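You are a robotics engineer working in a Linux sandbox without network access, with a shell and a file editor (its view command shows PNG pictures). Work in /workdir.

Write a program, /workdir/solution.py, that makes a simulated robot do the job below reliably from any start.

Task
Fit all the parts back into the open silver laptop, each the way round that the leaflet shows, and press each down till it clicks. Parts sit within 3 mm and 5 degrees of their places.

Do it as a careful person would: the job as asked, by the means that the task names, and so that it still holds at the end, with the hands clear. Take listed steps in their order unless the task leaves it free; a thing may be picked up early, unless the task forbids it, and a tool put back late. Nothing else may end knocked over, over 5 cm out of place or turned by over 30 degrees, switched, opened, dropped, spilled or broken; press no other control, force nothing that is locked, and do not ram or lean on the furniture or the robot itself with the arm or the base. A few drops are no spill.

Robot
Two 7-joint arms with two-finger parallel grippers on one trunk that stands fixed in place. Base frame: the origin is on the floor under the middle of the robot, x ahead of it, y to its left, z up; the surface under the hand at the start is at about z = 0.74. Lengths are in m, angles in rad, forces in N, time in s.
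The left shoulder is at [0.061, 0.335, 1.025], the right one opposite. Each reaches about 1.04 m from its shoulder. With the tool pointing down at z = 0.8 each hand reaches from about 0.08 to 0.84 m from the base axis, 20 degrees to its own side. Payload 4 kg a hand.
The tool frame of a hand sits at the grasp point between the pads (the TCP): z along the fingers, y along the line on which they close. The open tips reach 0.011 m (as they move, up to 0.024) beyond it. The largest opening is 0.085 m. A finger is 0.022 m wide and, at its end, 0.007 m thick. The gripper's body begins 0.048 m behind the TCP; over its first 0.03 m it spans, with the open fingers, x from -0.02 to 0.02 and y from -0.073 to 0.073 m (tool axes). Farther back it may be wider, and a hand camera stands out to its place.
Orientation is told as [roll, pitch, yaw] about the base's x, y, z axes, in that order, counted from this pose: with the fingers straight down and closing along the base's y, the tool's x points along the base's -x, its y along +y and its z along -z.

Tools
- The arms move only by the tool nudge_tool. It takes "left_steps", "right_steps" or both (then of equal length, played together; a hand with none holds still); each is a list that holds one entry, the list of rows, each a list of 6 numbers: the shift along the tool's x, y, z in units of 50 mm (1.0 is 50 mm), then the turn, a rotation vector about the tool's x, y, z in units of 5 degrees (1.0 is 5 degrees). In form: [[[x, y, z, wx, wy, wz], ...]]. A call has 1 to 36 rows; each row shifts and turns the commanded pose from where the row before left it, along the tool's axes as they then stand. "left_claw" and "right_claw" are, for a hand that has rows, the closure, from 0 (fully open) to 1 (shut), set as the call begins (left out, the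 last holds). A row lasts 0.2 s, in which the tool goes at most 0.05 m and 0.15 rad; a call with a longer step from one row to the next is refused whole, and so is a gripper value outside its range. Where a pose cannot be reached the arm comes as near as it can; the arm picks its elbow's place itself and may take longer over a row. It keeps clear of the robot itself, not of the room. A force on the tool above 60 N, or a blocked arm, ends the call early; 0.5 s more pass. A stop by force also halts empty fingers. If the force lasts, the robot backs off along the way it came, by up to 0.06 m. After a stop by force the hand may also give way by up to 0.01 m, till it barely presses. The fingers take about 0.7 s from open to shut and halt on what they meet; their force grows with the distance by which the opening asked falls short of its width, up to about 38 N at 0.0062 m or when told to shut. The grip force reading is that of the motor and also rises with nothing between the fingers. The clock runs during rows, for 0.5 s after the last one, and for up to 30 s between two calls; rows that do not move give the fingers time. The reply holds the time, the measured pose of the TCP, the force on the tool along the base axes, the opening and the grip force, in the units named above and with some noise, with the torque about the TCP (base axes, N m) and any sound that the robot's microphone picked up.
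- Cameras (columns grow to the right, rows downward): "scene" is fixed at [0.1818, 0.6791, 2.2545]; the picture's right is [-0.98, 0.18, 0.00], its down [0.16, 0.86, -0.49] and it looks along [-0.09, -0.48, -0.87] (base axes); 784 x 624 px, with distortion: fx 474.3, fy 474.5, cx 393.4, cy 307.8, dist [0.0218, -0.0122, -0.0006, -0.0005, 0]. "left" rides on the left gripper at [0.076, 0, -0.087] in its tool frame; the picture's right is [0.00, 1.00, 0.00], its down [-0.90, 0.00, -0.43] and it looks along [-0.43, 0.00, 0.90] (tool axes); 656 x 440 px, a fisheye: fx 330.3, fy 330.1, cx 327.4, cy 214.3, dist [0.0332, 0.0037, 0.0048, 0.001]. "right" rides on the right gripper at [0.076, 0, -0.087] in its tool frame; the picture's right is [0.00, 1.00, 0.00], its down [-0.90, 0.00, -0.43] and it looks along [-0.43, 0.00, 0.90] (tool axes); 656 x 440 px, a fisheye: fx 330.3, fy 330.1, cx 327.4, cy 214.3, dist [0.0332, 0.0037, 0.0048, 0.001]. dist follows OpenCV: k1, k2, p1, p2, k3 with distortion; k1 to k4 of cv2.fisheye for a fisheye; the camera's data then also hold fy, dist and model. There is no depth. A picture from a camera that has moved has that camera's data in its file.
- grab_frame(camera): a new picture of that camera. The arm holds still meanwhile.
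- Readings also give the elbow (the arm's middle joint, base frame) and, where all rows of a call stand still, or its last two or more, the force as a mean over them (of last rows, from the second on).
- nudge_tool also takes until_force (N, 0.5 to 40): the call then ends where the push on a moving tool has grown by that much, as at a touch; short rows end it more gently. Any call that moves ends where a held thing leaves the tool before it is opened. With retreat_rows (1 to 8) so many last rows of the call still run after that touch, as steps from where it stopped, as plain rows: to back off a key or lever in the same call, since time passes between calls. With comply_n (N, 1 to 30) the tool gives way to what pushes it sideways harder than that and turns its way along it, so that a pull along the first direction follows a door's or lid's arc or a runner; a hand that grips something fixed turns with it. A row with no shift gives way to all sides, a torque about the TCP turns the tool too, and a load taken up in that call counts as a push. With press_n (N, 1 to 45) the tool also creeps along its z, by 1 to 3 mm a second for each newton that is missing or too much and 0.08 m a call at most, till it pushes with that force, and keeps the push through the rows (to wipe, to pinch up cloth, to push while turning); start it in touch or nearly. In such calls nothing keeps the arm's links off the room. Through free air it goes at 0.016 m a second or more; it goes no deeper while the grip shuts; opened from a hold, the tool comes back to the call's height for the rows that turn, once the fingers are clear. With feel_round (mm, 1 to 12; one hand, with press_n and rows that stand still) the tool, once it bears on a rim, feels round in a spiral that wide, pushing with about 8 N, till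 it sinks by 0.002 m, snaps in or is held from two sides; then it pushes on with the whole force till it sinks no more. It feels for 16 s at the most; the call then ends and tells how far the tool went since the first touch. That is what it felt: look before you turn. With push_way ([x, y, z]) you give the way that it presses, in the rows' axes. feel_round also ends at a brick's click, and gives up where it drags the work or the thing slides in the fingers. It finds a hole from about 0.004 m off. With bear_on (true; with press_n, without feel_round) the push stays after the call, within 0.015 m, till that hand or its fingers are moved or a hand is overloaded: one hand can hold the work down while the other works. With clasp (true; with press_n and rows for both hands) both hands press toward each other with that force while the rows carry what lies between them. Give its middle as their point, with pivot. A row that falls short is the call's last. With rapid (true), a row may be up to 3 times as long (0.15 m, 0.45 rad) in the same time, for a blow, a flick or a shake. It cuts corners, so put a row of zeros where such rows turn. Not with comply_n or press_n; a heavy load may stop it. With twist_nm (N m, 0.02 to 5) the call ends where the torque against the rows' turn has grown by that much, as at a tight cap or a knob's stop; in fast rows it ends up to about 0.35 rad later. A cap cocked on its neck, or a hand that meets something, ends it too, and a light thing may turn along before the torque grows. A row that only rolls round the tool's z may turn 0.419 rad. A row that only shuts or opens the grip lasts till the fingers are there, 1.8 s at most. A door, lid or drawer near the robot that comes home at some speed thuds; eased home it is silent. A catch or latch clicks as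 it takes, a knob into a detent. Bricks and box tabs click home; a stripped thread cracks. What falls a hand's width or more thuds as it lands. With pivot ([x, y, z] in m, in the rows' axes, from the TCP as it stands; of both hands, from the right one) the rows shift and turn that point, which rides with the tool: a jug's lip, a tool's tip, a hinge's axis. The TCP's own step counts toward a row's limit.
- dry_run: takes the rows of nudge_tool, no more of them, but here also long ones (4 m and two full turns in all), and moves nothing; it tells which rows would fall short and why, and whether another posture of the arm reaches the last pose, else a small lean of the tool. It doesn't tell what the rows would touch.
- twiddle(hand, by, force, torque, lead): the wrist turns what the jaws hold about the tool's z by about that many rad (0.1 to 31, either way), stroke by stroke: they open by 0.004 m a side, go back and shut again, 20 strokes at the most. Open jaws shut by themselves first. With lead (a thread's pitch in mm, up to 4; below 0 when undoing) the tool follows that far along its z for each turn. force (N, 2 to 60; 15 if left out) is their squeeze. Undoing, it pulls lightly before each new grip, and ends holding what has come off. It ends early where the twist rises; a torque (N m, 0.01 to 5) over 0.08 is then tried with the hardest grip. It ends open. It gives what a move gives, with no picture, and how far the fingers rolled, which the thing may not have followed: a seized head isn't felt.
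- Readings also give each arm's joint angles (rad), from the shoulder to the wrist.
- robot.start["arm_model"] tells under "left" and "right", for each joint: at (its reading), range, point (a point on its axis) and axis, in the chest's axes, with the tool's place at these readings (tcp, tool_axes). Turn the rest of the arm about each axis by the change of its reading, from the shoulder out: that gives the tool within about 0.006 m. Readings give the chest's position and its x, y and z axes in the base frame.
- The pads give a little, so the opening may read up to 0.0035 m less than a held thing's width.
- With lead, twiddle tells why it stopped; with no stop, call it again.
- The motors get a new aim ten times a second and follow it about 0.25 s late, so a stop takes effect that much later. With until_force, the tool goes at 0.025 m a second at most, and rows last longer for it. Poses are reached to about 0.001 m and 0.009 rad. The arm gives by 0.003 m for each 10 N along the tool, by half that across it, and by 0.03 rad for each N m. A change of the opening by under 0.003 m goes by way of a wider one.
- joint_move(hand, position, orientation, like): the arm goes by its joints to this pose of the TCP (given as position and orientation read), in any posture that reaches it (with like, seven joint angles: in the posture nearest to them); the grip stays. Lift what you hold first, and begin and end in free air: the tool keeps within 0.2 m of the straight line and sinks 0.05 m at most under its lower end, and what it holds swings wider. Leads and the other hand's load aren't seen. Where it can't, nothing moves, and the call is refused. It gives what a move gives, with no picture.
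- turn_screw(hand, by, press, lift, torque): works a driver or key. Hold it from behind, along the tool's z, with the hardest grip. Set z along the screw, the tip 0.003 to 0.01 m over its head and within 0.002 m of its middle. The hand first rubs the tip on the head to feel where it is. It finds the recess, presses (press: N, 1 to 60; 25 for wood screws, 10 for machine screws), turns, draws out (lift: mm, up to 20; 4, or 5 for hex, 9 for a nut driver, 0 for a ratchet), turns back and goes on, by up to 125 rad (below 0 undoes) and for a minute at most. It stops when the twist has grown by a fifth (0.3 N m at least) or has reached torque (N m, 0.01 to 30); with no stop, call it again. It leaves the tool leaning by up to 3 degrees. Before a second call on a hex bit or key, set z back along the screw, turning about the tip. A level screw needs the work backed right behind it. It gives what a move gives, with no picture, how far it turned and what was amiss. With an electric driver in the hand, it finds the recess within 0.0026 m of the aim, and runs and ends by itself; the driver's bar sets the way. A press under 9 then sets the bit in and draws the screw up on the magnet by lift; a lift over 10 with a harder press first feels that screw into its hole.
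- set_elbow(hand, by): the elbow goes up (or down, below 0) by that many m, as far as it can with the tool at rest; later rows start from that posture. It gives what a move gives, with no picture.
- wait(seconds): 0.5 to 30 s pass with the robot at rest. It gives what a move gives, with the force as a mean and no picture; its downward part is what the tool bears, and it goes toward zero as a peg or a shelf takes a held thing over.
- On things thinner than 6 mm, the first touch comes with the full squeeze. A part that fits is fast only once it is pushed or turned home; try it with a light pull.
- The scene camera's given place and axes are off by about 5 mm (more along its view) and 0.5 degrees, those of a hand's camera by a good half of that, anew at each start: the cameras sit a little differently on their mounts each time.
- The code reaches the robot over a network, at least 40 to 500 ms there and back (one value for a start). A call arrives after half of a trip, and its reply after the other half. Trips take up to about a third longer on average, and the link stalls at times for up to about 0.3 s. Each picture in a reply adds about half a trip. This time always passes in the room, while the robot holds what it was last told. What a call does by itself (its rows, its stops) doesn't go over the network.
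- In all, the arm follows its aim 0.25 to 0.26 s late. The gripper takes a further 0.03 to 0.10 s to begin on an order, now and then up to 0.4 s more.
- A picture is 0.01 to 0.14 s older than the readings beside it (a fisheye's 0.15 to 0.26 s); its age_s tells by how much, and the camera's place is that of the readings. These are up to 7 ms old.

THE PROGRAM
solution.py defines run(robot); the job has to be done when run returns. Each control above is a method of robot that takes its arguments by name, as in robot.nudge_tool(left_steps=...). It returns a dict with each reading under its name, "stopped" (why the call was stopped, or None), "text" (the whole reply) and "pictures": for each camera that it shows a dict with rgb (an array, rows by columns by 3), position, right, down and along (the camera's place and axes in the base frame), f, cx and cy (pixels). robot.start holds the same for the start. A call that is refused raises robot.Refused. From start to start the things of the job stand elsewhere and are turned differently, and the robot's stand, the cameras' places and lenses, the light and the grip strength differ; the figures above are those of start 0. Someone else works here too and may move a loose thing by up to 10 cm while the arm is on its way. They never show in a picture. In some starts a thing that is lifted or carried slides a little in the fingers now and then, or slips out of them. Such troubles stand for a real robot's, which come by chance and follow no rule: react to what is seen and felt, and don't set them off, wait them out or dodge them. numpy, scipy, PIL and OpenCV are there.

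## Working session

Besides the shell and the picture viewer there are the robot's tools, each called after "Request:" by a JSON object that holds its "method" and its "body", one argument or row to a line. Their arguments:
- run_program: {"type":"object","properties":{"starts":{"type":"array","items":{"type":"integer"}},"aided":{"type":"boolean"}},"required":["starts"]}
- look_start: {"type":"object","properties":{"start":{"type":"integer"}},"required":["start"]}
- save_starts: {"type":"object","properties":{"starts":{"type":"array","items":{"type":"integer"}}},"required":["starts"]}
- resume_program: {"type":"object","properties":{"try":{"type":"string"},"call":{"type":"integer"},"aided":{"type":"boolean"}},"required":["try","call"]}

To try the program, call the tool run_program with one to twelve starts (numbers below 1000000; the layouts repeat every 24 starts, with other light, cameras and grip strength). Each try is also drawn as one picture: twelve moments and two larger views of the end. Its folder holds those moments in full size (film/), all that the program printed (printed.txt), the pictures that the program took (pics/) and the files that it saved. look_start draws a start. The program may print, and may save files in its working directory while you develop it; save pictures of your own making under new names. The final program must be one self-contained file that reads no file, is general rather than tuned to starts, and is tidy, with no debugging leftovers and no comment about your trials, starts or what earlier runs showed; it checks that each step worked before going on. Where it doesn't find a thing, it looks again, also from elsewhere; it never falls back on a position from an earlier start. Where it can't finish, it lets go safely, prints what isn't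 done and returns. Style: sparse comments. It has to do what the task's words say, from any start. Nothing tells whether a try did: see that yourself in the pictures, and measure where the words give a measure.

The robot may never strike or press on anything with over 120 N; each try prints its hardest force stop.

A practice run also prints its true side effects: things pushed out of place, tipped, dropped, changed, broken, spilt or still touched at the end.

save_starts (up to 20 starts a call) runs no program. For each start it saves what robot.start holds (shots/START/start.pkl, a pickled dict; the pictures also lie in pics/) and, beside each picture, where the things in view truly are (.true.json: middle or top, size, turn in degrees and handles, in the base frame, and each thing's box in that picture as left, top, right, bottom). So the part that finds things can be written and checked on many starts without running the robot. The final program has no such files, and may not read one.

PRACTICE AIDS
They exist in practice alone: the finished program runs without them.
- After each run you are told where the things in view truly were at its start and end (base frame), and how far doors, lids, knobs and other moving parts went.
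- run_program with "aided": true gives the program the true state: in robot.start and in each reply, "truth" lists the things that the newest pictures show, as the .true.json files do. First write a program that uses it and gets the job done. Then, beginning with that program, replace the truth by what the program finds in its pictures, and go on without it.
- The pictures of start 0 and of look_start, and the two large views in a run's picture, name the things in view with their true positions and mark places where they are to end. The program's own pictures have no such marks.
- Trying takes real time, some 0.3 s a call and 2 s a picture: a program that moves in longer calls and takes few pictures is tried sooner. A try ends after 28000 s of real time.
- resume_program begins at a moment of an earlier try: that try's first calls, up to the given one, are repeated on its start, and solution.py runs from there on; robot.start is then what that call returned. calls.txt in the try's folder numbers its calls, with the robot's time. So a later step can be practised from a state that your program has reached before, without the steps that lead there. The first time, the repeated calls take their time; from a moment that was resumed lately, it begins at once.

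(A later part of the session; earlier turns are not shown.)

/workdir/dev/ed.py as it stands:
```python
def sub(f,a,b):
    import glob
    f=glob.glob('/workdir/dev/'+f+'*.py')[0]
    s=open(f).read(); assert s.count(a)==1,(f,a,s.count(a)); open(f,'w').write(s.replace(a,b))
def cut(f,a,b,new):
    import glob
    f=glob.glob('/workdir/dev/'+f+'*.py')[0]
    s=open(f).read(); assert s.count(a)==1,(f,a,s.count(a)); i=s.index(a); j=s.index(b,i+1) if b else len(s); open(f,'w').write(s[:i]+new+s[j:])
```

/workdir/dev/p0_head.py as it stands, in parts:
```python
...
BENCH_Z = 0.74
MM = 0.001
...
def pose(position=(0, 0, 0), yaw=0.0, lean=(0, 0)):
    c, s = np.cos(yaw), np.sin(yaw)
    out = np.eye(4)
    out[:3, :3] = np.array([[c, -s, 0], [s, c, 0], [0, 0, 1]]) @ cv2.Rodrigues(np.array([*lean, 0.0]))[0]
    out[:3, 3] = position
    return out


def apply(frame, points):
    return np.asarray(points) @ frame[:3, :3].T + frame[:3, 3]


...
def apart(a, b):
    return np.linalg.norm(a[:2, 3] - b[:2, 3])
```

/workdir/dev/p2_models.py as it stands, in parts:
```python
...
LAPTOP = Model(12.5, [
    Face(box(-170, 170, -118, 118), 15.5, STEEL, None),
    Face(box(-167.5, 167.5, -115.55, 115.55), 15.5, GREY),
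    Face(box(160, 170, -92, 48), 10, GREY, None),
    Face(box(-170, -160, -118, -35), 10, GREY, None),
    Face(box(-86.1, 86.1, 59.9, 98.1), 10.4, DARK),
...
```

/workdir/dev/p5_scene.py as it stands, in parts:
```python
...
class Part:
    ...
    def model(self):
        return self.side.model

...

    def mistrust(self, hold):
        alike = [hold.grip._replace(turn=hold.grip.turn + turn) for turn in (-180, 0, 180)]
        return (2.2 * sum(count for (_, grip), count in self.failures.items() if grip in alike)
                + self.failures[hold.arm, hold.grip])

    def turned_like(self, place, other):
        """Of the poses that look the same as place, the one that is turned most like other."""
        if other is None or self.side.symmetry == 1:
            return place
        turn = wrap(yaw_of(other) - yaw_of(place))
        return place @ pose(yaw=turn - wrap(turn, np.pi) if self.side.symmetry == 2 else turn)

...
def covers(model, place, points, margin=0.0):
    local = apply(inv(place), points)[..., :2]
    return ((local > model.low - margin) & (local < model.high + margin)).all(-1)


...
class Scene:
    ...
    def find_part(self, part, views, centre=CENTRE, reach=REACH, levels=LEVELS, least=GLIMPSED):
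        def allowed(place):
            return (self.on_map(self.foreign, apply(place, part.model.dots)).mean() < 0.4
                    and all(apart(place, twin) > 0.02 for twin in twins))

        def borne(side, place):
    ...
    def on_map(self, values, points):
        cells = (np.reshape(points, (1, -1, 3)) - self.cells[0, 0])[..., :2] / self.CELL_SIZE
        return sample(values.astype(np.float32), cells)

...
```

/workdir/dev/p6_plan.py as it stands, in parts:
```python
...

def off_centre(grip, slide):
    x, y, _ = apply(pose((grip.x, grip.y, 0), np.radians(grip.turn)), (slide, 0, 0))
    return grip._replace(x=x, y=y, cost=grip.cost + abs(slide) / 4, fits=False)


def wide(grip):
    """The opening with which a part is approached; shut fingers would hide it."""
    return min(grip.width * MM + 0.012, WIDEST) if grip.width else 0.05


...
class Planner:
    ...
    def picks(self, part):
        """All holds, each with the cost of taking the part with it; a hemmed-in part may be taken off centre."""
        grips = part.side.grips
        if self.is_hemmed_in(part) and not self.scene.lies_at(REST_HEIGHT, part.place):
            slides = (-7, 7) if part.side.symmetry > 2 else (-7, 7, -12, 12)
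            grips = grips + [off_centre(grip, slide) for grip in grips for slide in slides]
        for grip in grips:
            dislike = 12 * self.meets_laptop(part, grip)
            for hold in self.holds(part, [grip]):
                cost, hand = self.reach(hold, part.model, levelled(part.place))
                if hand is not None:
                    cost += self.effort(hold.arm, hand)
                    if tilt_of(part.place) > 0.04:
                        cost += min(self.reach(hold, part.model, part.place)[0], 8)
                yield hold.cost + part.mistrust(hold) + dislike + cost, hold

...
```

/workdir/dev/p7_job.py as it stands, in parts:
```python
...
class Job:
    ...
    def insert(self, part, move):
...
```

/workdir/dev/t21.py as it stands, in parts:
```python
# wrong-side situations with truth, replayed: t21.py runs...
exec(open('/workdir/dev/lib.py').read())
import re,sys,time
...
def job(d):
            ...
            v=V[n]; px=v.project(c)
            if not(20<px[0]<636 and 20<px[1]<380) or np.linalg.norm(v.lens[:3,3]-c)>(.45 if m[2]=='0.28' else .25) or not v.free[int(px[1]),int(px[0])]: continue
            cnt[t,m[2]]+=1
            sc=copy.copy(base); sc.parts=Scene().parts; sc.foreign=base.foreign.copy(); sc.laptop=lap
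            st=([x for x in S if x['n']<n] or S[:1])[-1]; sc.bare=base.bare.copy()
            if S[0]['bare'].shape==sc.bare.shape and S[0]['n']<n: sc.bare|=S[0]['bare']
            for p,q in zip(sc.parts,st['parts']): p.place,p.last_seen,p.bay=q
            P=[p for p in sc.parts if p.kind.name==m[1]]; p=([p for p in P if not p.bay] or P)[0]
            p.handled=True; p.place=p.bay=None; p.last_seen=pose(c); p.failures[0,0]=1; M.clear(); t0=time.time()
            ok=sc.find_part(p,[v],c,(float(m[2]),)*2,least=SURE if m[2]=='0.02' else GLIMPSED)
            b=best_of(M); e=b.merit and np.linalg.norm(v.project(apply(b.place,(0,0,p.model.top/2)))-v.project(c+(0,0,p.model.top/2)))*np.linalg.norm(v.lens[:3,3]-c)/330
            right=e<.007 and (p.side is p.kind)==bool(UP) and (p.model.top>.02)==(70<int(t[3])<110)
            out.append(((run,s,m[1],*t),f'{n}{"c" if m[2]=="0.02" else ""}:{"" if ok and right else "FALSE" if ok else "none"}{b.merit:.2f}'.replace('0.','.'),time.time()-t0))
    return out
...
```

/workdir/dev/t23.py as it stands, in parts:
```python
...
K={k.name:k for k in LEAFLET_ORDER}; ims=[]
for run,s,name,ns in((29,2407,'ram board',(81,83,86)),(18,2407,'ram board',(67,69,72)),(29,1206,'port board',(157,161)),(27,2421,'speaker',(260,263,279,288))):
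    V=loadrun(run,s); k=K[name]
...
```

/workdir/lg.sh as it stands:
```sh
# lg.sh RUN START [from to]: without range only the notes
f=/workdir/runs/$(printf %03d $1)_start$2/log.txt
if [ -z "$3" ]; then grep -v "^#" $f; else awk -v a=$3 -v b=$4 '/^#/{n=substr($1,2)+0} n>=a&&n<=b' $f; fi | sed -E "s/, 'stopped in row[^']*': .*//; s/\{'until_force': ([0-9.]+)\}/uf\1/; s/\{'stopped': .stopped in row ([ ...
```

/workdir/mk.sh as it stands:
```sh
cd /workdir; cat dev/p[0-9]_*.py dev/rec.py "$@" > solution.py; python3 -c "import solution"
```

View /workdir/pics/a.png

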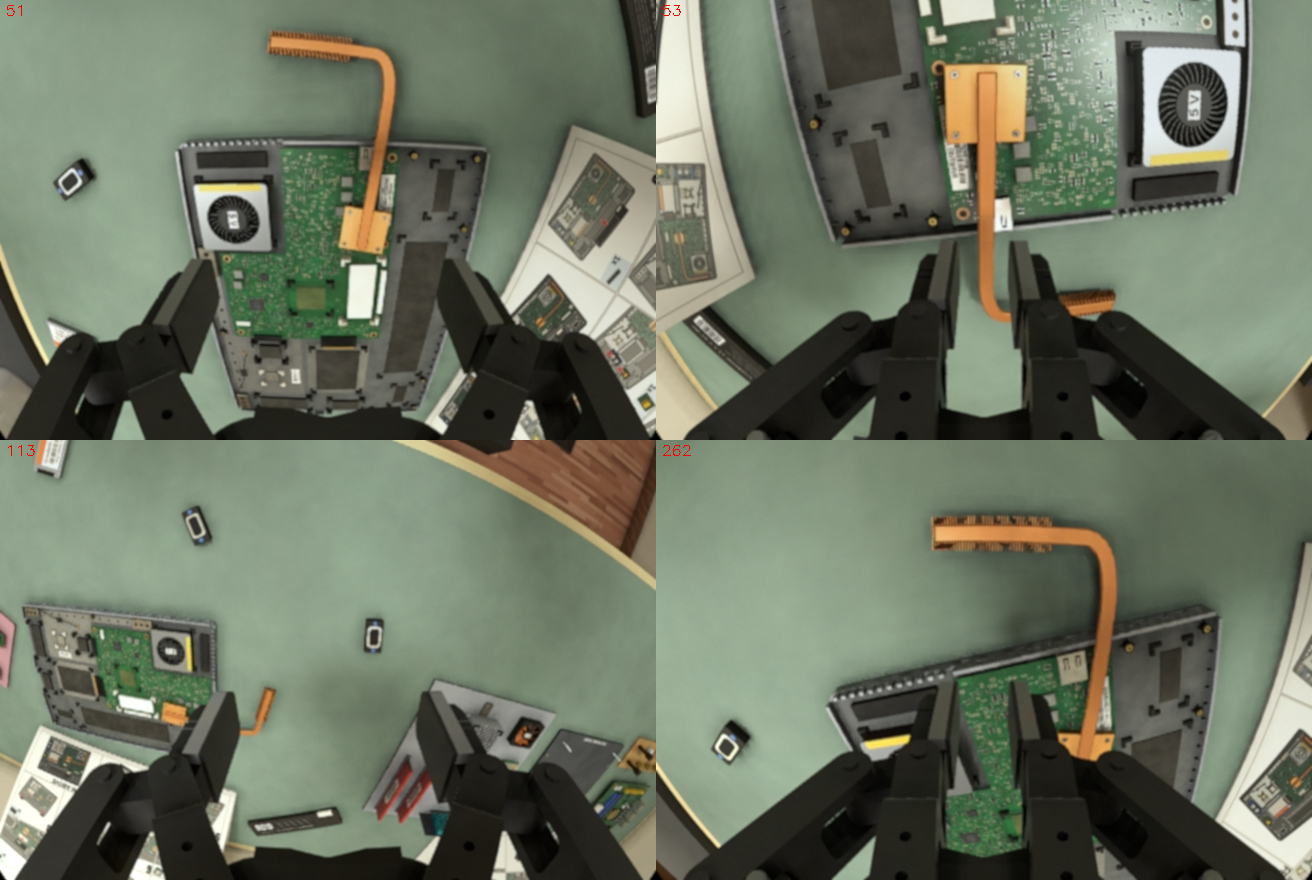

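```bash
cd /workdir && for s in 4 10; do grep -m1 -B7 -A12 "did not close" runs/034_start$s/log.txt | grep -v "creep\|grab" | sed -E 's/ j=\[[^]]*\]//' | cut -c1-190; done; grep -h -A3 "== heat pipe.*w=8" <(cat runs/0[12][3-9]*/log.txt runs/03*/log.txt | grep -v "^#") | grep -o "grasp w=[0-9.]*\|did not close" | sort | uniq -c | xargs
```

```text
  recognise heat pipe r=0.02 1.02 (610.7 405.6 740 -74.5) T(611 405 740 -75 t0)
#40 t=145.3 l n=15 d=[-0.3, -0.8, 52.0] {'until_force': 5} p=[643.3, 414.8, 768.3] o=[-0.002, 0.002, 1.845] F=[0.3, -0.5, 0.5] w=0.0202 g=0.1 
#41 t=146.4 l n=1 d=[0.1, -0.1, 1.0] {'until_force': 5} p=[643.4, 414.2, 766.7] o=[-0.002, 0.002, 1.845] F=[0.4, -0.8, -0.1] w=0.0202 g=0.0 
#42 t=148.1 l n=2 d=[0.0, 0.0, 0.0] {'claw': 0.976} p=[643.5, 414.2, 766.8] o=[-0.002, 0.004, 1.845] F=[-0.16, 0.07, 0.09] w=0.0019 g=0.1 
#43 t=150.0 l n=3 d=[0.0, 0.0, 0.0] {'claw': 0.765} p=[643.5, 414.2, 766.8] o=[-0.002, 0.004, 1.845] F=[-0.16, 0.16, -0.05] w=0.0202 g=0.1 
#44 t=151.6 l n=3 d=[0.0, 0.0, -25.0]  p=[643.9, 414.2, 793.4] o=[-0.004, 0.004, 1.845] F=[-0.4, 0.3, 0.3] w=0.0202 g=0.1 
  !! grasp the fingers did not close on it as they should
#45 t=153.1 l n=3 d=[0.0, 0.0, -24.3]  p=[643.7, 414.0, 817.1] o=[-0.002, 0.004, 1.845] F=[0.0, -0.7, 0.2] w=0.0202 g=0.1 
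  next_move == heat pipe insert left cost 3.2 w=8 frame (0 34 26.9 180) to (584.7 141.3 754.6 -87.3)
#46 t=154.9 l n=3 d=[-0.2, 0.1, -3.4] {'claw': 0.765} p=[643.8, 413.9, 819.9] o=[-0.002, 0.004, 1.845] F=[-0.12, -0.21, 0.22] w=0.0202 g=0.0 
  recognise heat pipe r=0.02 0.25 (614.9 412.9 740 18.4) T(523 369 740 -72 t0)
  recognise heat pipe r=0.13 0.86 (522.8 368.3 740 -71.6) T(523 369 740 -72 t0)
  next_move == heat pipe insert left cost 4.5 w=8 frame (0 34 26.9 0) to (584.7 141.3 754.6 -87.3)
#48 t=162.9 l n=25 d=[-58.0, 8.8, -0.0] {'claw': 0.765} p=[555.1, 378.9, 820.3] o=[0.004, -0.003, -1.255] F=[-0.36, 0.35, -0.03] w=0.0202 g=0.0 
  recognise heat pipe r=0.02 0.96 (522.9 368.6 740 -71.5) T(523 369 740 -72 t0)
#58 t=176.8 l n=15 d=[-1.1, -0.2, 52.0] {'until_force': 5} p=[547.2, 251.4, 768.2] o=[0.005, 0.0, 1.136] F=[0.1, 0.3, 0.7] w=0.0199 g=0.1 
#59 t=177.8 l n=1 d=[0.4, 0.6, 0.9] {'until_force': 5} p=[545.9, 251.6, 768.1] o=[0.005, 0.0, 1.136] F=[-0.4, -0.3, 0.0] w=0.0199 g=0.1 
#60 t=178.7 l n=1 d=[0.1, -0.3, 0.9] {'until_force': 5} p=[546.2, 251.7, 765.7] o=[0.005, 0.0, 1.136] F=[-0.2, 0.6, 0.4] w=0.0199 g=0.1 
#61 t=179.9 l n=1 d=[0.3, -0.1, -0.8] {'until_force': 5} p=[546.2, 250.4, 767.0] o=[0.005, 0.0, 1.136] F=[-0.7, 0.7, -0.2] w=0.0199 g=0.1 
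#62 t=181.3 l n=2 d=[0.0, 0.0, 0.0] {'claw': 0.976} p=[546.3, 250.5, 767.0] o=[0.005, 0.0, 1.136] F=[0.03, -0.14, -0.03] w=0.0024 g=0.2 
#63 t=182.9 l n=3 d=[0.0, 0.0, 0.0] {'claw': 0.765} p=[546.3, 250.5, 767.0] o=[0.005, 0.0, 1.136] F=[-0.05, -0.22, 0.28] w=0.0202 g=0.0 
#64 t=184.2 l n=3 d=[0.0, 0.0, -25.0]  p=[547.7, 251.1, 791.4] o=[0.004, 0.0, 1.136] F=[-0.8, -0.4, -0.2] w=0.0202 g=0.0 
  !! grasp the fingers did not close on it as they should
#65 t=185.6 l n=3 d=[0.0, 0.0, -24.3]  p=[548.3, 250.8, 816.0] o=[0.004, 0.0, 1.136] F=[0.2, 0.5, -0.1] w=0.0202 g=0.1 
  next_move == heat pipe insert left cost 3.2 w=8 frame (0 34 26.9 0) to (635.2 7.7 754.6 171.3)
#66 t=187.1 l n=3 d=[-0.6, 0.2, -3.7] {'claw': 0.765} p=[547.5, 252.0, 820.4] o=[0.004, 0.0, 1.136] F=[0.14, 0.1, 0.3] w=0.0202 g=0.0 
  recognise heat pipe r=0.02 0.37 (600.8 227.3 740 -124.7) T(664 198 740 55 t0)
  recognise heat pipe r=0.13 1.02 (663.8 198.9 740 55.1) T(664 198 740 55 t0)
  next_move == heat pipe shift left cost 3.9 w=8 frame (-7 34 26.9 0) to (620 250 740 55.1)
#68 t=191.3 l n=5 d=[-6.0, -93.3, 0.1] {'claw': 0.765} p=[632.6, 210.4, 819.0] o=[0.0, 0.0, 0.969] F=[0.5, 0.0, 0.19] w=0.0202 g=0.2 
  recognise heat pipe r=0.02 1.03 (664.1 198.8 740 55.4) T(664 198 740 55 t0)
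8 did not close 2 grasp w=0.0076 6 grasp w=0.0077 9 grasp w=0.0078 18 grasp w=0.0079 26 grasp w=0.008 17 grasp w=0.0081 9 grasp w=0.0082 5 grasp w=0.0083
```

```bash
cd /workdir && cat > /tmp/e9.py <<'EOF'
import sys,glob; sys.path.insert(0,'/workdir/dev')
from ed import *
cut('p6','def off_centre(','def wide(','''def off_centre(side, grip):
    """Grips that are slid along the part."""
    way = pose(yaw=np.radians(grip.turn))[:2, 0]
    length = abs((side.model.high - side.model.low) @ way) / MM
    return [grip._replace(x=grip.x + slide * way[0], y=grip.y + slide * way[1], cost=grip.cost + 1 + abs(slide) / 8,
                          fits=False) for slide in (-7, 7, -12, 12, -28, 28) if abs(slide) < 9 + length / 7]


''')
sub('p6','''            slides = (-7, 7) if part.side.symmetry > 2 else (-7, 7, -12, 12)
            grips = grips + [off_centre(grip, slide) for grip in grips for slide in slides]
''','''            grips = grips + [slid for grip in grips for slid in off_centre(part.side, grip)]
''')
cut('p5','    def mistrust(','    def turned_like','''    def mistrust(self, hold):
        """Failures count against a hold as far as the fingers came down on the same spots."""
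        def overlap(a, b):
            return max(0, 1 - np.hypot(a.x - b.x, a.y - b.y) / 12) * ((a.turn - b.turn) % 180 == 0 and a.width == b.width)

        return (2.2 * sum(count * overlap(grip, hold.grip) for (_, grip), count in self.failures.items())
                + self.failures[hold.arm, hold.grip])

''')
sub('p5','''            return (self.on_map(self.foreign, apply(place, part.model.dots)).mean() < 0.4
                    and all(apart(place, twin) > 0.02 for twin in twins))
''','''            dots = apply(place, part.model.dots)
            return (self.on_map(self.foreign, dots).mean() < 0.4 and all(apart(place, twin) > 0.02 for twin in twins)
                    and (place[2, 3] > BENCH_Z or covers(LAPTOP, self.laptop, dots).mean() < 0.3))
''')
EOF
python3 /tmp/e9.py; sed -i 's/p.failures\[0,0\]=1/p.failures[0,p.kind.grips[0]]=1/' dev/t21.py; sh mk.sh dev/drop2.py;  W=135 sh lg.sh 34 13 | awk "/INJECT heat/{p=1} /install the heat/{p=0} p" | grep -v "fit_laptop" | sed 's/heat pipe //' | sed -n '61,200p' | grep "!!\|grasp" | uniq -c; grep -A12 "grasp w=0.03 " runs/034_start13/log.txt | head -14 | sed -E 's/ j=\[[^]]*\]//' | cut -c1-170;  W=135 sh lg.sh 34 20 | awk "/INJECT port/{p=1} /install port/{p=0} p" | grep -v "fit_laptop" | sed 's/port board //' | head -30
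```

```text
      2   !! grasp the fingers did not close on it as they should
      1   grasp w=0.03 (58.5 41.9 26.7 -90)
      1   !! set_down stopped in row 3 (left hand): the held thing left the tool
      1   !! grasp the fingers did not close on it as they should
      2   !! grasp the fingers met something on the way down
  grasp w=0.03 (58.5 35.3 26.9 -90)
#184 t=398.1 l n=5 d=[4.3, 4.7, -59.6]  p=[633.6, 144.8, 833.5] o=[0.081, 0.073, 3.124] F=[-0.1, -0.5, 0.2] w=0.0284 g=0.0 
#185 t=401.2 l n=11 d=[-92.7, -72.0, 6.5]  p=[587.2, 251.6, 820.1] o=[-0.002, -0.001, 2.072] F=[-0.12, 0.19, -0.08] w=0.0284 g=0.0 
#186 t=404.9 l n=19 d=[0.0, 0.0, 57.0] {'until_force': 3} p=[586.6, 251.3, 773.7] o=[-0.002, -0.001, 2.072] F=[-0.2, -0.4, 0.9] w=0.0284 g=0.0 {'stopped': "stopped in row
#187 t=406.8 l n=3 d=[0.0, 0.0, 0.0] {'claw': 0.482} p=[586.7, 251.3, 773.8] o=[-0.002, -0.001, 2.072] F=[-0.22, -0.14, 0.34] w=0.0442 g=0.0 
#188 t=408.2 l n=3 d=[0.0, 0.0, -25.0]  p=[585.9, 251.5, 798.2] o=[-0.002, -0.001, 2.072] F=[1.0, -0.1, -0.7] w=0.0442 g=0.0 
#189 t=409.5 l n=2 d=[0.0, 0.0, -15.2]  p=[585.2, 252.1, 812.6] o=[-0.002, -0.001, 2.072] F=[0.4, 0.4, -0.3] w=0.0442 g=0.1 
  next_move == heat pipe shift left cost 4.8 w=34 frame (58.5 34 24.7 -90) to (620 310 740 -151.3)
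#190 t=411.1 l n=3 d=[-0.7, -1.1, -4.2] {'claw': 0.459} p=[586.5, 252.9, 817.1] o=[-0.002, -0.001, 2.072] F=[-0.34, 0.47, 0.08] w=0.0464 g=0.1 
#191 grab left 
#191 creep (-0.3 -0.1 -0.2 0)
  recognise heat pipe r=0.02 0.00 False T(605 199 740 -96 t7)
  recognise heat pipe r=0.13 0.98 (605.5 199.7 745.7 2.4 -3.7 -95.4) T(605 199 740 -96 t7)
--
  INJECT port board
  !! advance TEST DROP
  see r=0.28 0.23 (485.5 -78.4 754.2 -0.2 1.6 -174.7) T(515 -250 744 116 t169)
  recognise_wrong_side 1.05 (514.2 -247.7 752.2 -1.1 5.5 117.2)
  == shift right cost 1.3 w=30 frame (0 -0.7 26.3 0 4 -90) to (320 280 740 57.2)
  see r=0.02 0.00 False T(515 -250 744 116 t169)
  recognise_wrong_side 0.65 (515 -250.7 747.9 2.2 5.2 115.5)
  see r=0.13 0.30 (412.9 -135.4 751.8 -0.7 0.9 104.9) T(515 -250 744 116 t169)
  recognise_wrong_side 0.65 (515 -250.7 747.9 2.2 5.2 115.5)
  see r=0.28 0.20 (416.3 -132.4 751 -18 2.1 101) T(515 -250 744 116 t169)
  recognise_wrong_side 1.06 (514.7 -250.3 748.5 1.1 2.7 115.5)
  == shift right cost 2.0 w=30 frame (0 7 25.6 -90) to (350 310 740 -124.5)
  see r=0.02 0.00 False T(515 -250 744 116 t169)
  recognise_wrong_side 0.81 (515.2 -250.7 748.8 0.8 6.9 115.6)
  triangulate 0.97 (515.2 -251 748.4 -1.4 -10.4 -63.9)
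  grasp w=0.0303 (0 6.8 26.2 -90)
  == overturn right cost 9.7 w=30 frame (0 11 23.8 0 58 90) to (328.8 303.9 764.3 0 -56 145.4)
  see r=0.02 0.00 False T(350 310 740 55 t180)
  recognise_wrong_side 0.46 (350.1 311.1 740 58.3)
  see r=0.13 0.00 False T(350 310 740 55 t180)
  recognise_wrong_side 0.46 (350.1 311.1 740 58.3)
  see r=0.28 0.35 (457.3 111.6 754 -173.1) T(350 310 740 55 t180)
  recognise_wrong_side 1.04 (349.9 309.9 740 55.4)
  == overturn right cost 9.7 w=30 frame (0 11 23.8 0 58 90) to (328.8 303.9 764.3 0 -56 145.4)
  see r=0.02 0.00 False T(350 310 740 55 t180)
  recognise_wrong_side 0.40 (350.8 311 740 58.3)
  see r=0.13 0.00 False T(350 310 740 55 t180)
  recognise_wrong_side 0.40 (350.8 311 740 58.3)
  see r=0.28 0.34 (456.9 111.4 754 -173.1) T(350 310 740 55 t180)
  recognise_wrong_side 0.99 (349.6 310 740 55.5)
```

```bash
cd /workdir && ls dev && wc -l dev/p*_*.py && cat mk.sh && cat dev/ed.py && cat dev/p7_job.py
```

```text
avg.py
ba.py
bak1
bak2
bak3
base0.py
cal20.pkl
cal7.pkl
cam.py
dbg1.py
dbg2.py
dragtest.py
drop.py
drop2.py
e1.py
e2.py
e3.py
e4.py
e5.py
ed.py
edge.py
flip.py
gap.py
geo.py
hand.py
lap_sweep.npz
lapcams.pkl
lib.py
lost.py
mounts.pkl
ov.py
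over1.py
over2.py
p0_head.py
p1_shapes.py
p2_models.py
p3_vision.py
p4_arm.py
p5_scene.py
p6_plan.py
p7_job.py
plan2.py
plansim.py
pv.py
ramstat.py
ramx.py
rec.py
refine.py
res.py
res_.py
st.py
t1.py
t10.py
t11.py
t12.py
t13.py
t14.py
t15.py
t16.py
t17.py
t18.py
t19.py
t2.py
t20.py
t21.py
t22.py
t23.py
t3.py
t4.py
t5.py
t6.py
t7.py
t8.py
t9.py
wall.py
x1.py
x2.py
   63 dev/p0_head.py
   76 dev/p1_shapes.py
  169 dev/p2_models.py
  321 dev/p3_vision.py
  163 dev/p4_arm.py
  224 dev/p5_scene.py
  295 dev/p6_plan.py
  467 dev/p7_job.py
 1778 total
cd /workdir; cat dev/p[0-9]_*.py dev/rec.py "$@" > solution.py; python3 -c "import solution"
def sub(f,a,b):
    import glob
    f=glob.glob('/workdir/dev/'+f+'*.py')[0]
    s=open(f).read(); assert s.count(a)==1,(f,a,s.count(a)); open(f,'w').write(s.replace(a,b))
def cut(f,a,b,new):
    import glob
    f=glob.glob('/workdir/dev/'+f+'*.py')[0]
    s=open(f).read(); assert s.count(a)==1,(f,a,s.count(a)); i=s.index(a); j=s.index(b,i+1) if b else len(s); open(f,'w').write(s[:i]+new+s[j:])


# The job.

SURVEYS = [[(0.62, 0.28), (0.38, 0.3)], [(0.68, 0.44), (0.66, 0.12), (0.36, 0.1)]]
SQUEEZE = 0.006
AT_LIMIT = -0.005


class Job:
    def __init__(self, robot):
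        readings = dict(robot.start)
        self.arms = [Arm(robot, name, readings) for name in ('left', 'right')]
        self.views = [arm.view(robot.start['pictures'][arm.name]) for arm in self.arms]
        self.scene = Scene()
        self.planner = Planner(self.scene, self.arms)
        self.part = self.hold = None

    def balls(self, arm, opening=None):
        balls = hand_balls(round(opening or arm.read('opening'), 3))
        if self.hold is None or self.hold.arm is not arm:
            return balls
        return np.vstack([balls, np.c_[apply(inv(self.hold.frame), self.part.model.corners), np.zeros(8)]])

    def go(self, arm, end, opening=None):
        # The readings slowly correct what is known of the commanded pose.
        arm.aim = blend(arm.aim, arm.hand, 0.3)
        stopped = arm.play(self.planner.route(arm, end, self.balls(arm, opening)) + [end] * 2, opening)
        if stopped:
            arm.play(arm.line(shifted(arm.aim, z=0.05)))
            raise Mishap(stopped)
        if np.linalg.norm((arm.hand - end)[:3, 3]) > 0.012 or angle_between(arm.hand, end) > 0.05:
            arm.aim = arm.hand
            raise Mishap('the arm fell short of its aim')

    def park(self, arm):
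        aside = arm.under_wrist(0.38, 0.9 * arm.side, 0.98, 3.1 * arm.side)
        if apart(arm.aim, aside) > 0.02:
            self.go(arm, aside)

    def stand_back(self):
        for arm in self.arms:
            self.park(arm)

    def travel(self, arm, end, opening=None):
        self.park(next(other for other in self.arms if other is not arm))
        self.go(arm, end, opening)

    def look(self, arm):
        """A view with the part in the hand masked out."""
        view = arm.look()
        return view.without([apply(view.hand @ inv(self.hold.frame), self.part.model.corners)] if self.hold else [])

    def survey(self, stations):
        views = []
        for arm in self.arms:
            for x, y in stations:
                hand = pose((x, y * arm.side, 1.04))
                self.go(arm, hand @ pose(yaw=arm.wrist(hand)[1] + 0.4 * arm.side), 0.07)
                views.append(arm.look())
            self.park(arm)
        return views

    def prepare(self):
        scene = self.scene
        for arm, view in zip(self.arms, self.views):
            arm.balance = white_balance(view)
            view.image *= arm.balance
        for stations in SURVEYS:
            self.views += self.survey(stations)
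            if scene.find_laptop(self.views) and scene.find_leaflet(self.views):
                break
        else:
            raise Mishap('the laptop and its leaflet were not found')
        for arm in reversed(self.arms):
            self.calibrate(arm)
        scene.leaflet = fit(self.views, SHEET, scene.leaflet, LYING)[0]
        scene.find_parts(self.views)

    def circle(self, arm):
        """Views of the laptop from three sides."""
        distance, bearing, _ = arm.wrist(self.scene.laptop)
        views = []
        for twist in (0.8, 2.7, 4.6):
            hand = arm.under_wrist(np.clip(distance, 0.45, 0.65), bearing, 0.86, bearing + arm.side * twist)
            self.travel(arm, hand @ pose((0.03, 0, 0)), WIDEST)
            views.append(arm.look())
        return views

    def calibrate(self, arm):
        """Find how the camera sits on its mount."""
        for _ in range(3):
            views = self.circle(arm)
            self.scene.find_laptop(views[-1:]) or self.scene.find_laptop(views)
            place, _ = fit(views, LAPTOP, self.scene.laptop, LYING, arm.mount, BROAD)
            if all(fit([view], LAPTOP, place, [0.01] * 6, spans=[2.5])[1] > GLIMPSED for view in views):
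                self.scene.laptop = place
                self.scene.empty_laptop += [(view, place) for view in views]
                return
            arm.mount[:] = 0
        raise Mishap('the laptop was not seen clearly')

    def inspect(self):
        """Look the laptop over; a part that is not seen in its bay counts as not fitted."""
        scene = self.scene
        views = self.circle(min(self.arms, key=lambda arm: arm.wrist(scene.laptop)[0]))
        if not (scene.fit_laptop(views, [scene.laptop]) or scene.find_laptop(views)):
            raise Mishap('the laptop was not seen clearly for the last check')
        scene.fit_laptop(views, [scene.laptop])
        for part in scene.parts:
            seat = scene.seat(part.bay)
            found = best_of(sight(view, part.model, seat, LYING) for view in views)
            if found is not NOTHING and (found.merit < 0.45 or apart(found.place, seat) > 3 * MM):
                part.bay = part.place = None

    def search(self, part):
        """Look round where the part was last seen, then all over the bench."""
        if part.last_seen is not None:
            point = np.r_[part.last_seen[:2, 3], BENCH_Z]
            near, far = sorted(self.arms, key=lambda arm: arm.wrist(part.last_seen)[0] + apart(arm.aim, part.last_seen))
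            for arm, height in ((near, 0.24), (far, 0.2)):
                hand = self.planner.vantage(arm, point, height)
                if hand is not None:
                    self.travel(arm, hand, WIDEST)
                    if self.scene.find_part(part, [arm.look()], point, (0.28, 0.28)):
                        return
        self.stand_back()
        for stations in SURVEYS:
            views = self.survey(stations)
            self.scene.find_laptop(views)
            if self.scene.find_part(part, views):
                return
        part.vain_searches += 1
        raise Mishap('it was not found')

    def approach(self, part):
        """Hover over the part until a close look agrees with the plan; gives the move and the hand's pose."""
        for _ in range(4):
            if part.place is None:
                self.search(part)
            planned, side, move = part.place, part.side, self.planner.next_move(part)
            arm = move.hold.arm
            hand = self.planner.reach(move.hold, part.model, levelled(planned))[1]
            with part.trying(move.hold):
                self.travel(arm, hovering(hand, planned), wide(move.hold.grip))
            view, part.place = arm.look(), None
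            if not self.scene.find_part(part, [view], planned[:3, 3], (0.02, 0.02), least=SURE):
                part.failures[arm, move.hold.grip] += 0.4
                self.scene.find_part(part, [view], planned[:3, 3], (0.13, 0.13), least=SURE)
            elif (part.side is side and part.offset(planned, part.place) < 0.012
                  and abs((planned - part.place)[2, 3]) < 0.008):
                if not self.scene.lies_flat(part.place):
                    self.triangulate(part, arm, view)
                hand = self.planner.reach(move.hold, part.model, part.place, AT_LIMIT)[1]
                if hand is not None:
                    return move, hand
        part.place = part.last_seen = None
        raise Mishap('it was not seen clearly')

    def triangulate(self, part, arm, view):
        """Find the height and tilt of a part that lies on other things, with a view from each side."""
        views, home = [view], arm.aim
        for side in (0.06, -0.06):
            hand = shifted(home, *side * home[:2, 1])
            if self.planner.margin(arm, hand) > 0:
                self.go(arm, hand)
                views.append(arm.look())
        self.go(arm, home)
        support, place = locate(views, part.model, part.place)
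        if support > GLIMPSED:
            self.scene.note(part, place)

    def sink(self, arm, hand, leeway):
        """Lower the open fingers to their pose; they may be held up by leeway at most."""
        near = shifted(hand, z=0.014)
        start = shifted(hand, z=max(arm.aim[2, 3] - hand[2, 3] - 0.015, 0.014))
        path = arm.line(start, 0.005) + between(start, near, 0.005) + between(near, shifted(hand, z=0.001), 0.0025)
        touched = arm.play(path, until_force=5)
        for _ in range(4):
            miss = (hand - arm.hand)[:3, 3]
            if touched or (abs(miss[2]) < 0.7 * MM and np.hypot(*miss[:2]) < 1.6 * MM):
                break
            touched = arm.play([shifted(arm.aim, *0.7 * miss)], until_force=5)
        if arm.hand[2, 3] - hand[2, 3] > max(leeway, 1.5 * MM):
            raise Mishap('the fingers met something on the way down')

    def grasp(self, part, hold, hand):
        arm, grip = hold.arm, hold.grip
        part.handled, part.pressed = True, False
        doubt = 0 if part.failures.total() < 2 else 3
        cant = abs(hand[:3, 1] @ part.place[:3, 2]) * grip.width
        deeper = 1.5 * self.planner.is_shallow(part, grip)
        hand = shifted(hand, z=-(np.clip(grip.tips - 1.5, 0, cant / 2) + deeper) * MM)
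        self.sink(arm, hand, part.model.top - (grip.tips + 2.5 - doubt - deeper) * MM)
        frame = inv(part.place) @ arm.hand
        slide = (frame - hold.frame)[:3, 3]
        arm.play([arm.aim] * 2, grip.width * MM - SQUEEZE)
        self.hold = hold._replace(frame=shifted(hold.frame, *slide - hold.frame[:3, 1] * (slide @ hold.frame[:3, 1])))
        if abs(arm.read('opening') - grip.width * MM) > (1.5 + doubt) * MM:
            self.release(0.012)
            raise Mishap('the fingers did not close on it as they should')

    def release(self, play=0.005):
        arm = self.hold.arm
        self.part.place = self.part.last_seen = levelled(arm.hand @ inv(self.hold.frame))
        opening, self.hold = max(arm.read('opening'), self.hold.grip.width * MM) + play, None
        arm.play([arm.aim] * 3, opening)
        arm.follow(arm.line(shifted(arm.aim, z=0.025), 0.009))

    def lowest(self, arm, hand):
        balls = self.balls(arm)
        return (apply(hand, balls[:, :3])[:, 2] - balls[:, 3]).min()

    def rise(self, arm, height=CARRY_Z):
        missing = height - 0.003 - self.lowest(arm, arm.aim)
        if missing > 0.009:
            arm.follow(arm.line(shifted(arm.aim, z=missing)))

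    def rake(self, part, move, hand):
        arm = move.hold.arm
        self.sink(arm, hand, 0.002)
        end = shifted(move.place, z=(arm.aim - hand)[2, 3])
        stopped = arm.play(arm.line(end, 0.005), until_force=12)
        part.place = part.last_seen = shifted(part.place, *0.9 * (arm.hand - hand)[:2, 3])
        if stopped:
            raise Mishap('it would not slide')

    def drag(self, part, move, hand):
        arm = move.hold.arm
        arm.play(arm.line(shifted(hand, z=-0.005), 0.003), 0.001, until_force=4)
        arm.play(arm.line(shifted(arm.aim, *(move.place - part.place)[:2, 3]), 0.005), press_n=4, comply_n=8)
        arm.aim = arm.hand
        part.place, part.last_seen = None, blend(part.place, move.place, 0.7)
        part.failures.clear()

    def carry(self, place):
        hand = self.planner.reach(self.hold, self.part.model, place, AT_LIMIT)[1]
        if hand is None:
            raise Mishap('its place cannot be reached with this hold')
        self.rise(self.hold.arm)
        self.travel(self.hold.arm, hovering(hand, place))
        return hand

    def set_down(self, place):
        arm, hand = self.hold.arm, self.carry(place)
        near = shifted(hand, z=0.008)
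        arm.play(arm.line(near, 0.005) + between(near, shifted(hand, z=-0.004), 0.0015), until_force=3)
        if arm.hand[2, 3] - hand[2, 3] > 0.007:
            self.scene.bare &= ~covers(self.part.model, place, self.scene.cells)
            raise Mishap('something lies where it was to be set down')
        self.release(0.01)

    def overturn(self, hand):
        arm = self.hold.arm
        hand = shifted(hand, z=BENCH_Z - 0.008 - self.lowest(arm, hand))
        self.rise(arm, BENCH_Z + 0.085)
        self.go(arm, shifted(hand, z=0.075))
        arm.play(arm.line(hand, 0.004), until_force=3)
        self.release(0.016)
        self.part.place = None

    def check_hold(self, view):
        """See how the part sits in the fingers, for it may have slid."""
        hold, model = self.hold, self.part.model
        axes = pose(np.multiply((hold.grip.x, hold.grip.y, hold.grip.tips), MM), yaw_of(hold.frame))
        order = [1, 0, 2, 4, 3, 5] if hold.grip.turn % 180 else slice(None)
        expected = view.hand @ inv(hold.frame)
        place, support = fit([view], model, expected, GRIPPED[order])
        found = Sighting(support - 0.15 * max(0, apart(place, expected) / MM - 1), place)
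        for sag, pitch in itertools.product((1, 3.5), (0, 0.15, -0.15)) if found.merit < 0.7 else ():
            guess = expected @ axes @ pose((0, 0, -sag * MM), lean=(0, pitch)) @ inv(axes)
            place, support = fit([view], model, guess, SLID[order])
            found = best_of([found, Sighting(support - 0.25, place)])
        if found.merit < 0.45:
            raise Mishap('it sits askew in the fingers')
        change = inv(expected) @ found.place
        if np.ptp(apply(change, model.corners[::2])[:, 2]) < 2 * MM:
            change = levelled(change @ pose((0, 0, model.height))) @ pose((0, 0, -model.height))
        self.hold = hold._replace(frame=inv(change) @ hold.frame)

    def follow_laptop(self, arm):
        point = self.scene.laptop[:3, 3]
        for height in (0.2, 0.3):
            hand = self.planner.vantage(arm, point, height)
            if hand is not None:
                self.travel(arm, hand)
                if self.scene.find_laptop([self.look(arm)]):
                    return
        raise Mishap('the laptop is no longer seen')

    def insert(self, part, move):
        scene, arm = self.scene, move.hold.arm
        way_round = pose(yaw=yaw_of(move.place) - yaw_of(scene.laptop))
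        for _ in range(4):
            planned = scene.seat(move.bay) @ way_round
            self.carry(planned)
            view = arm.look()
            self.check_hold(view)
            view = view.without([apply(view.hand @ inv(self.hold.frame), part.model.corners)])
            if scene.fit_laptop([view], [scene.laptop]):
                seat = scene.seat(move.bay) @ way_round
                hand = self.planner.reach(self.hold, part.model, seat, AT_LIMIT)[1]
                if hand is not None and apart(hand, arm.aim) < 0.02 and angle_between(hand, arm.aim) < 0.1:
                    break
            elif not scene.find_laptop([view]):
                self.follow_laptop(arm)
        else:
            raise Mishap('its bay was not seen clearly')
        clicks = arm.clicks
        self.lower(part, hand)
        self.release()
        part.place = part.last_seen = seat
        if arm.clicks <= clicks and not self.press(part):
            raise Mishap('it did not click')
        part.bay = move.bay

    def lower(self, part, hand):
        """Bring the part down between the corner guides; the joints stick, so this may take a few goes."""
        arm, held = self.hold.arm, inv(self.hold.frame)
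        clicks, near = arm.clicks, shifted(hand, z=0.011)
        path = arm.line(shifted(hand, z=0.022), 0.005) + between(shifted(hand, z=0.022), near, 0.004)
        for attempt in range(8):
            bottom = shifted(path[-1], z=(hand - path[-1])[2, 3] - 0.006)
            touched = arm.play(path + between(path[-1], bottom, 0.0011), until_force=3)
            if arm.clicks > clicks:
                return
            if not self.holding() or 'left the tool' in str(touched):
                raise Mishap('it slipped out of the fingers')
            now = arm.hand
            if not touched:
                return
            if now[2, 3] - hand[2, 3] < 1.5 * MM:
                if tilt_of(hand @ held) < 0.02:
                    arm.touch(0.005, 7)
                return
            if part.offset(now @ held, hand @ held) < (0.55 + 0.05 * attempt + 3 * part.model.radius) * MM:
                return
            lifted = shifted(arm.aim, z=0.003)
            turn = pose(yaw=0.6 * wrap(yaw_of(hand) - yaw_of(now)) if part.model.radius > 0.05 else 0)
            aimed = shifted(lifted, *0.6 * (hand - now)[:2, 3])
            aimed[:3, :3] = (turn @ aimed)[:3, :3]
            path = [lifted, aimed]

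    def holding(self):
        return self.hold.arm.read('opening') > self.hold.grip.width * MM - SQUEEZE + 1.2 * MM

    def press(self, part):
        """Press the part with the shut finger tips; tells whether it clicked."""
        part.pressed = True
        for spot in part.kind.spots:
            arm, hand = self.planner.press_pose(part, spot)
            clicks = arm.clicks
            if angle_between(hand, arm.aim) > 0.3 or apart(hand, arm.aim) > 0.07:
                self.rise(arm)
                self.travel(arm, hovering(hand, part.place), 0.001)
            self.go(arm, shifted(hand, z=0.016), 0.001)
            near = shifted(hand, z=0.007)
            arm.play(arm.line(near, 0.005) + between(near, shifted(hand, z=-0.009), 0.0013), until_force=7)
            if arm.clicks == clicks:
                arm.touch(0.012, 16)
            arm.follow(arm.line(shifted(arm.aim, z=0.032)))
            if arm.clicks > clicks:
                return True
        return False

    def is_fast(self, arm):
        """Try the gripped part with a light pull."""
        start = arm.hand
        return arm.touch(-0.006, 4.5) and self.holding() and arm.hand[2, 3] - start[2, 3] < 2.5 * MM

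    def spare_clicks(self):
        """How many more catches were heard to take than parts are known to be fitted."""
        return sum(arm.clicks for arm in self.arms) - sum(bool(part.bay) for part in self.scene.parts)

    def advance(self, part):
        move, hand = self.approach(part)
        bay = self.planner.bay_under(part)
        if bay and not part.pressed:
            if self.spare_clicks() > 0 or self.press(part):
                part.bay = bay
            return
        with part.trying(move.hold):
            if move.action == 'rake':
                self.rake(part, move, hand)
            elif move.action == 'drag':
                self.drag(part, move, hand)
            else:
                self.grasp(part, move.hold, hand)
                self.deliver(part, move, bay)
            self.rise(move.hold.arm)

    def deliver(self, part, move, bay):
        if bay and self.is_fast(move.hold.arm):
            part.bay = bay
            self.release()
        elif move.action == 'overturn':
            self.overturn(move.place)
        elif move.action == 'shift':
            self.set_down(move.place)
        else:
            self.insert(part, move)

    def let_go(self):
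        """Leave the hands empty and raised, with a held part laid on the mat if that can be done."""
        part = self.part
        if self.hold and self.holding():
            with contextlib.suppress(Mishap):
                for place in self.planner.stopover(part, self.hold):
                    self.set_down(place)
        if self.hold and self.holding():
            self.hold.arm.touch(self.hold.arm.aim[2, 3] - BENCH_Z, 3, 0.003)
        with contextlib.suppress(Mishap):
            if self.hold:
                self.release(0.012)
                part.place = None
        for arm in self.arms:
            with contextlib.suppress(Mishap):
                self.rise(arm)

    def install(self, part):
        self.part = part
        for attempt in range(18):
            if attempt % 4 == 3:
                part.place = None
            try:
                self.advance(part)
            except Mishap as mishap:
                print(f'{part.kind.name}: {mishap}')
                self.let_go()
            if part.bay:
                return
            if part.vain_searches == 3:
                break
        raise Mishap(f'the {part.kind.name} could not be fitted')

    def secure(self):
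        """If a catch has popped open again, press the parts until it clicks."""
        for part in self.scene.parts:
            if self.spare_clicks() < 0:
                with contextlib.suppress(Mishap):
                    self.press(part)

    def missing(self):
        return [part for part in self.scene.parts if not part.bay]

    def work(self):
        self.prepare()
        for _ in range(2):
            for part in self.missing():
                self.install(part)
            self.secure()
            self.inspect()
            if not self.missing():
                return


def run(robot):
    job = Job(robot)
    try:
        job.work()
    except (Mishap, robot.Refused) as mishap:
        print(f'Stopping: {mishap}')
    with contextlib.suppress(Mishap, robot.Refused):
        job.let_go()
        job.stand_back()
    missing = [part.kind.name for part in job.missing()]
    print(f'Not fitted: {", ".join(missing)}' if missing else 'All parts have clicked home.')
```

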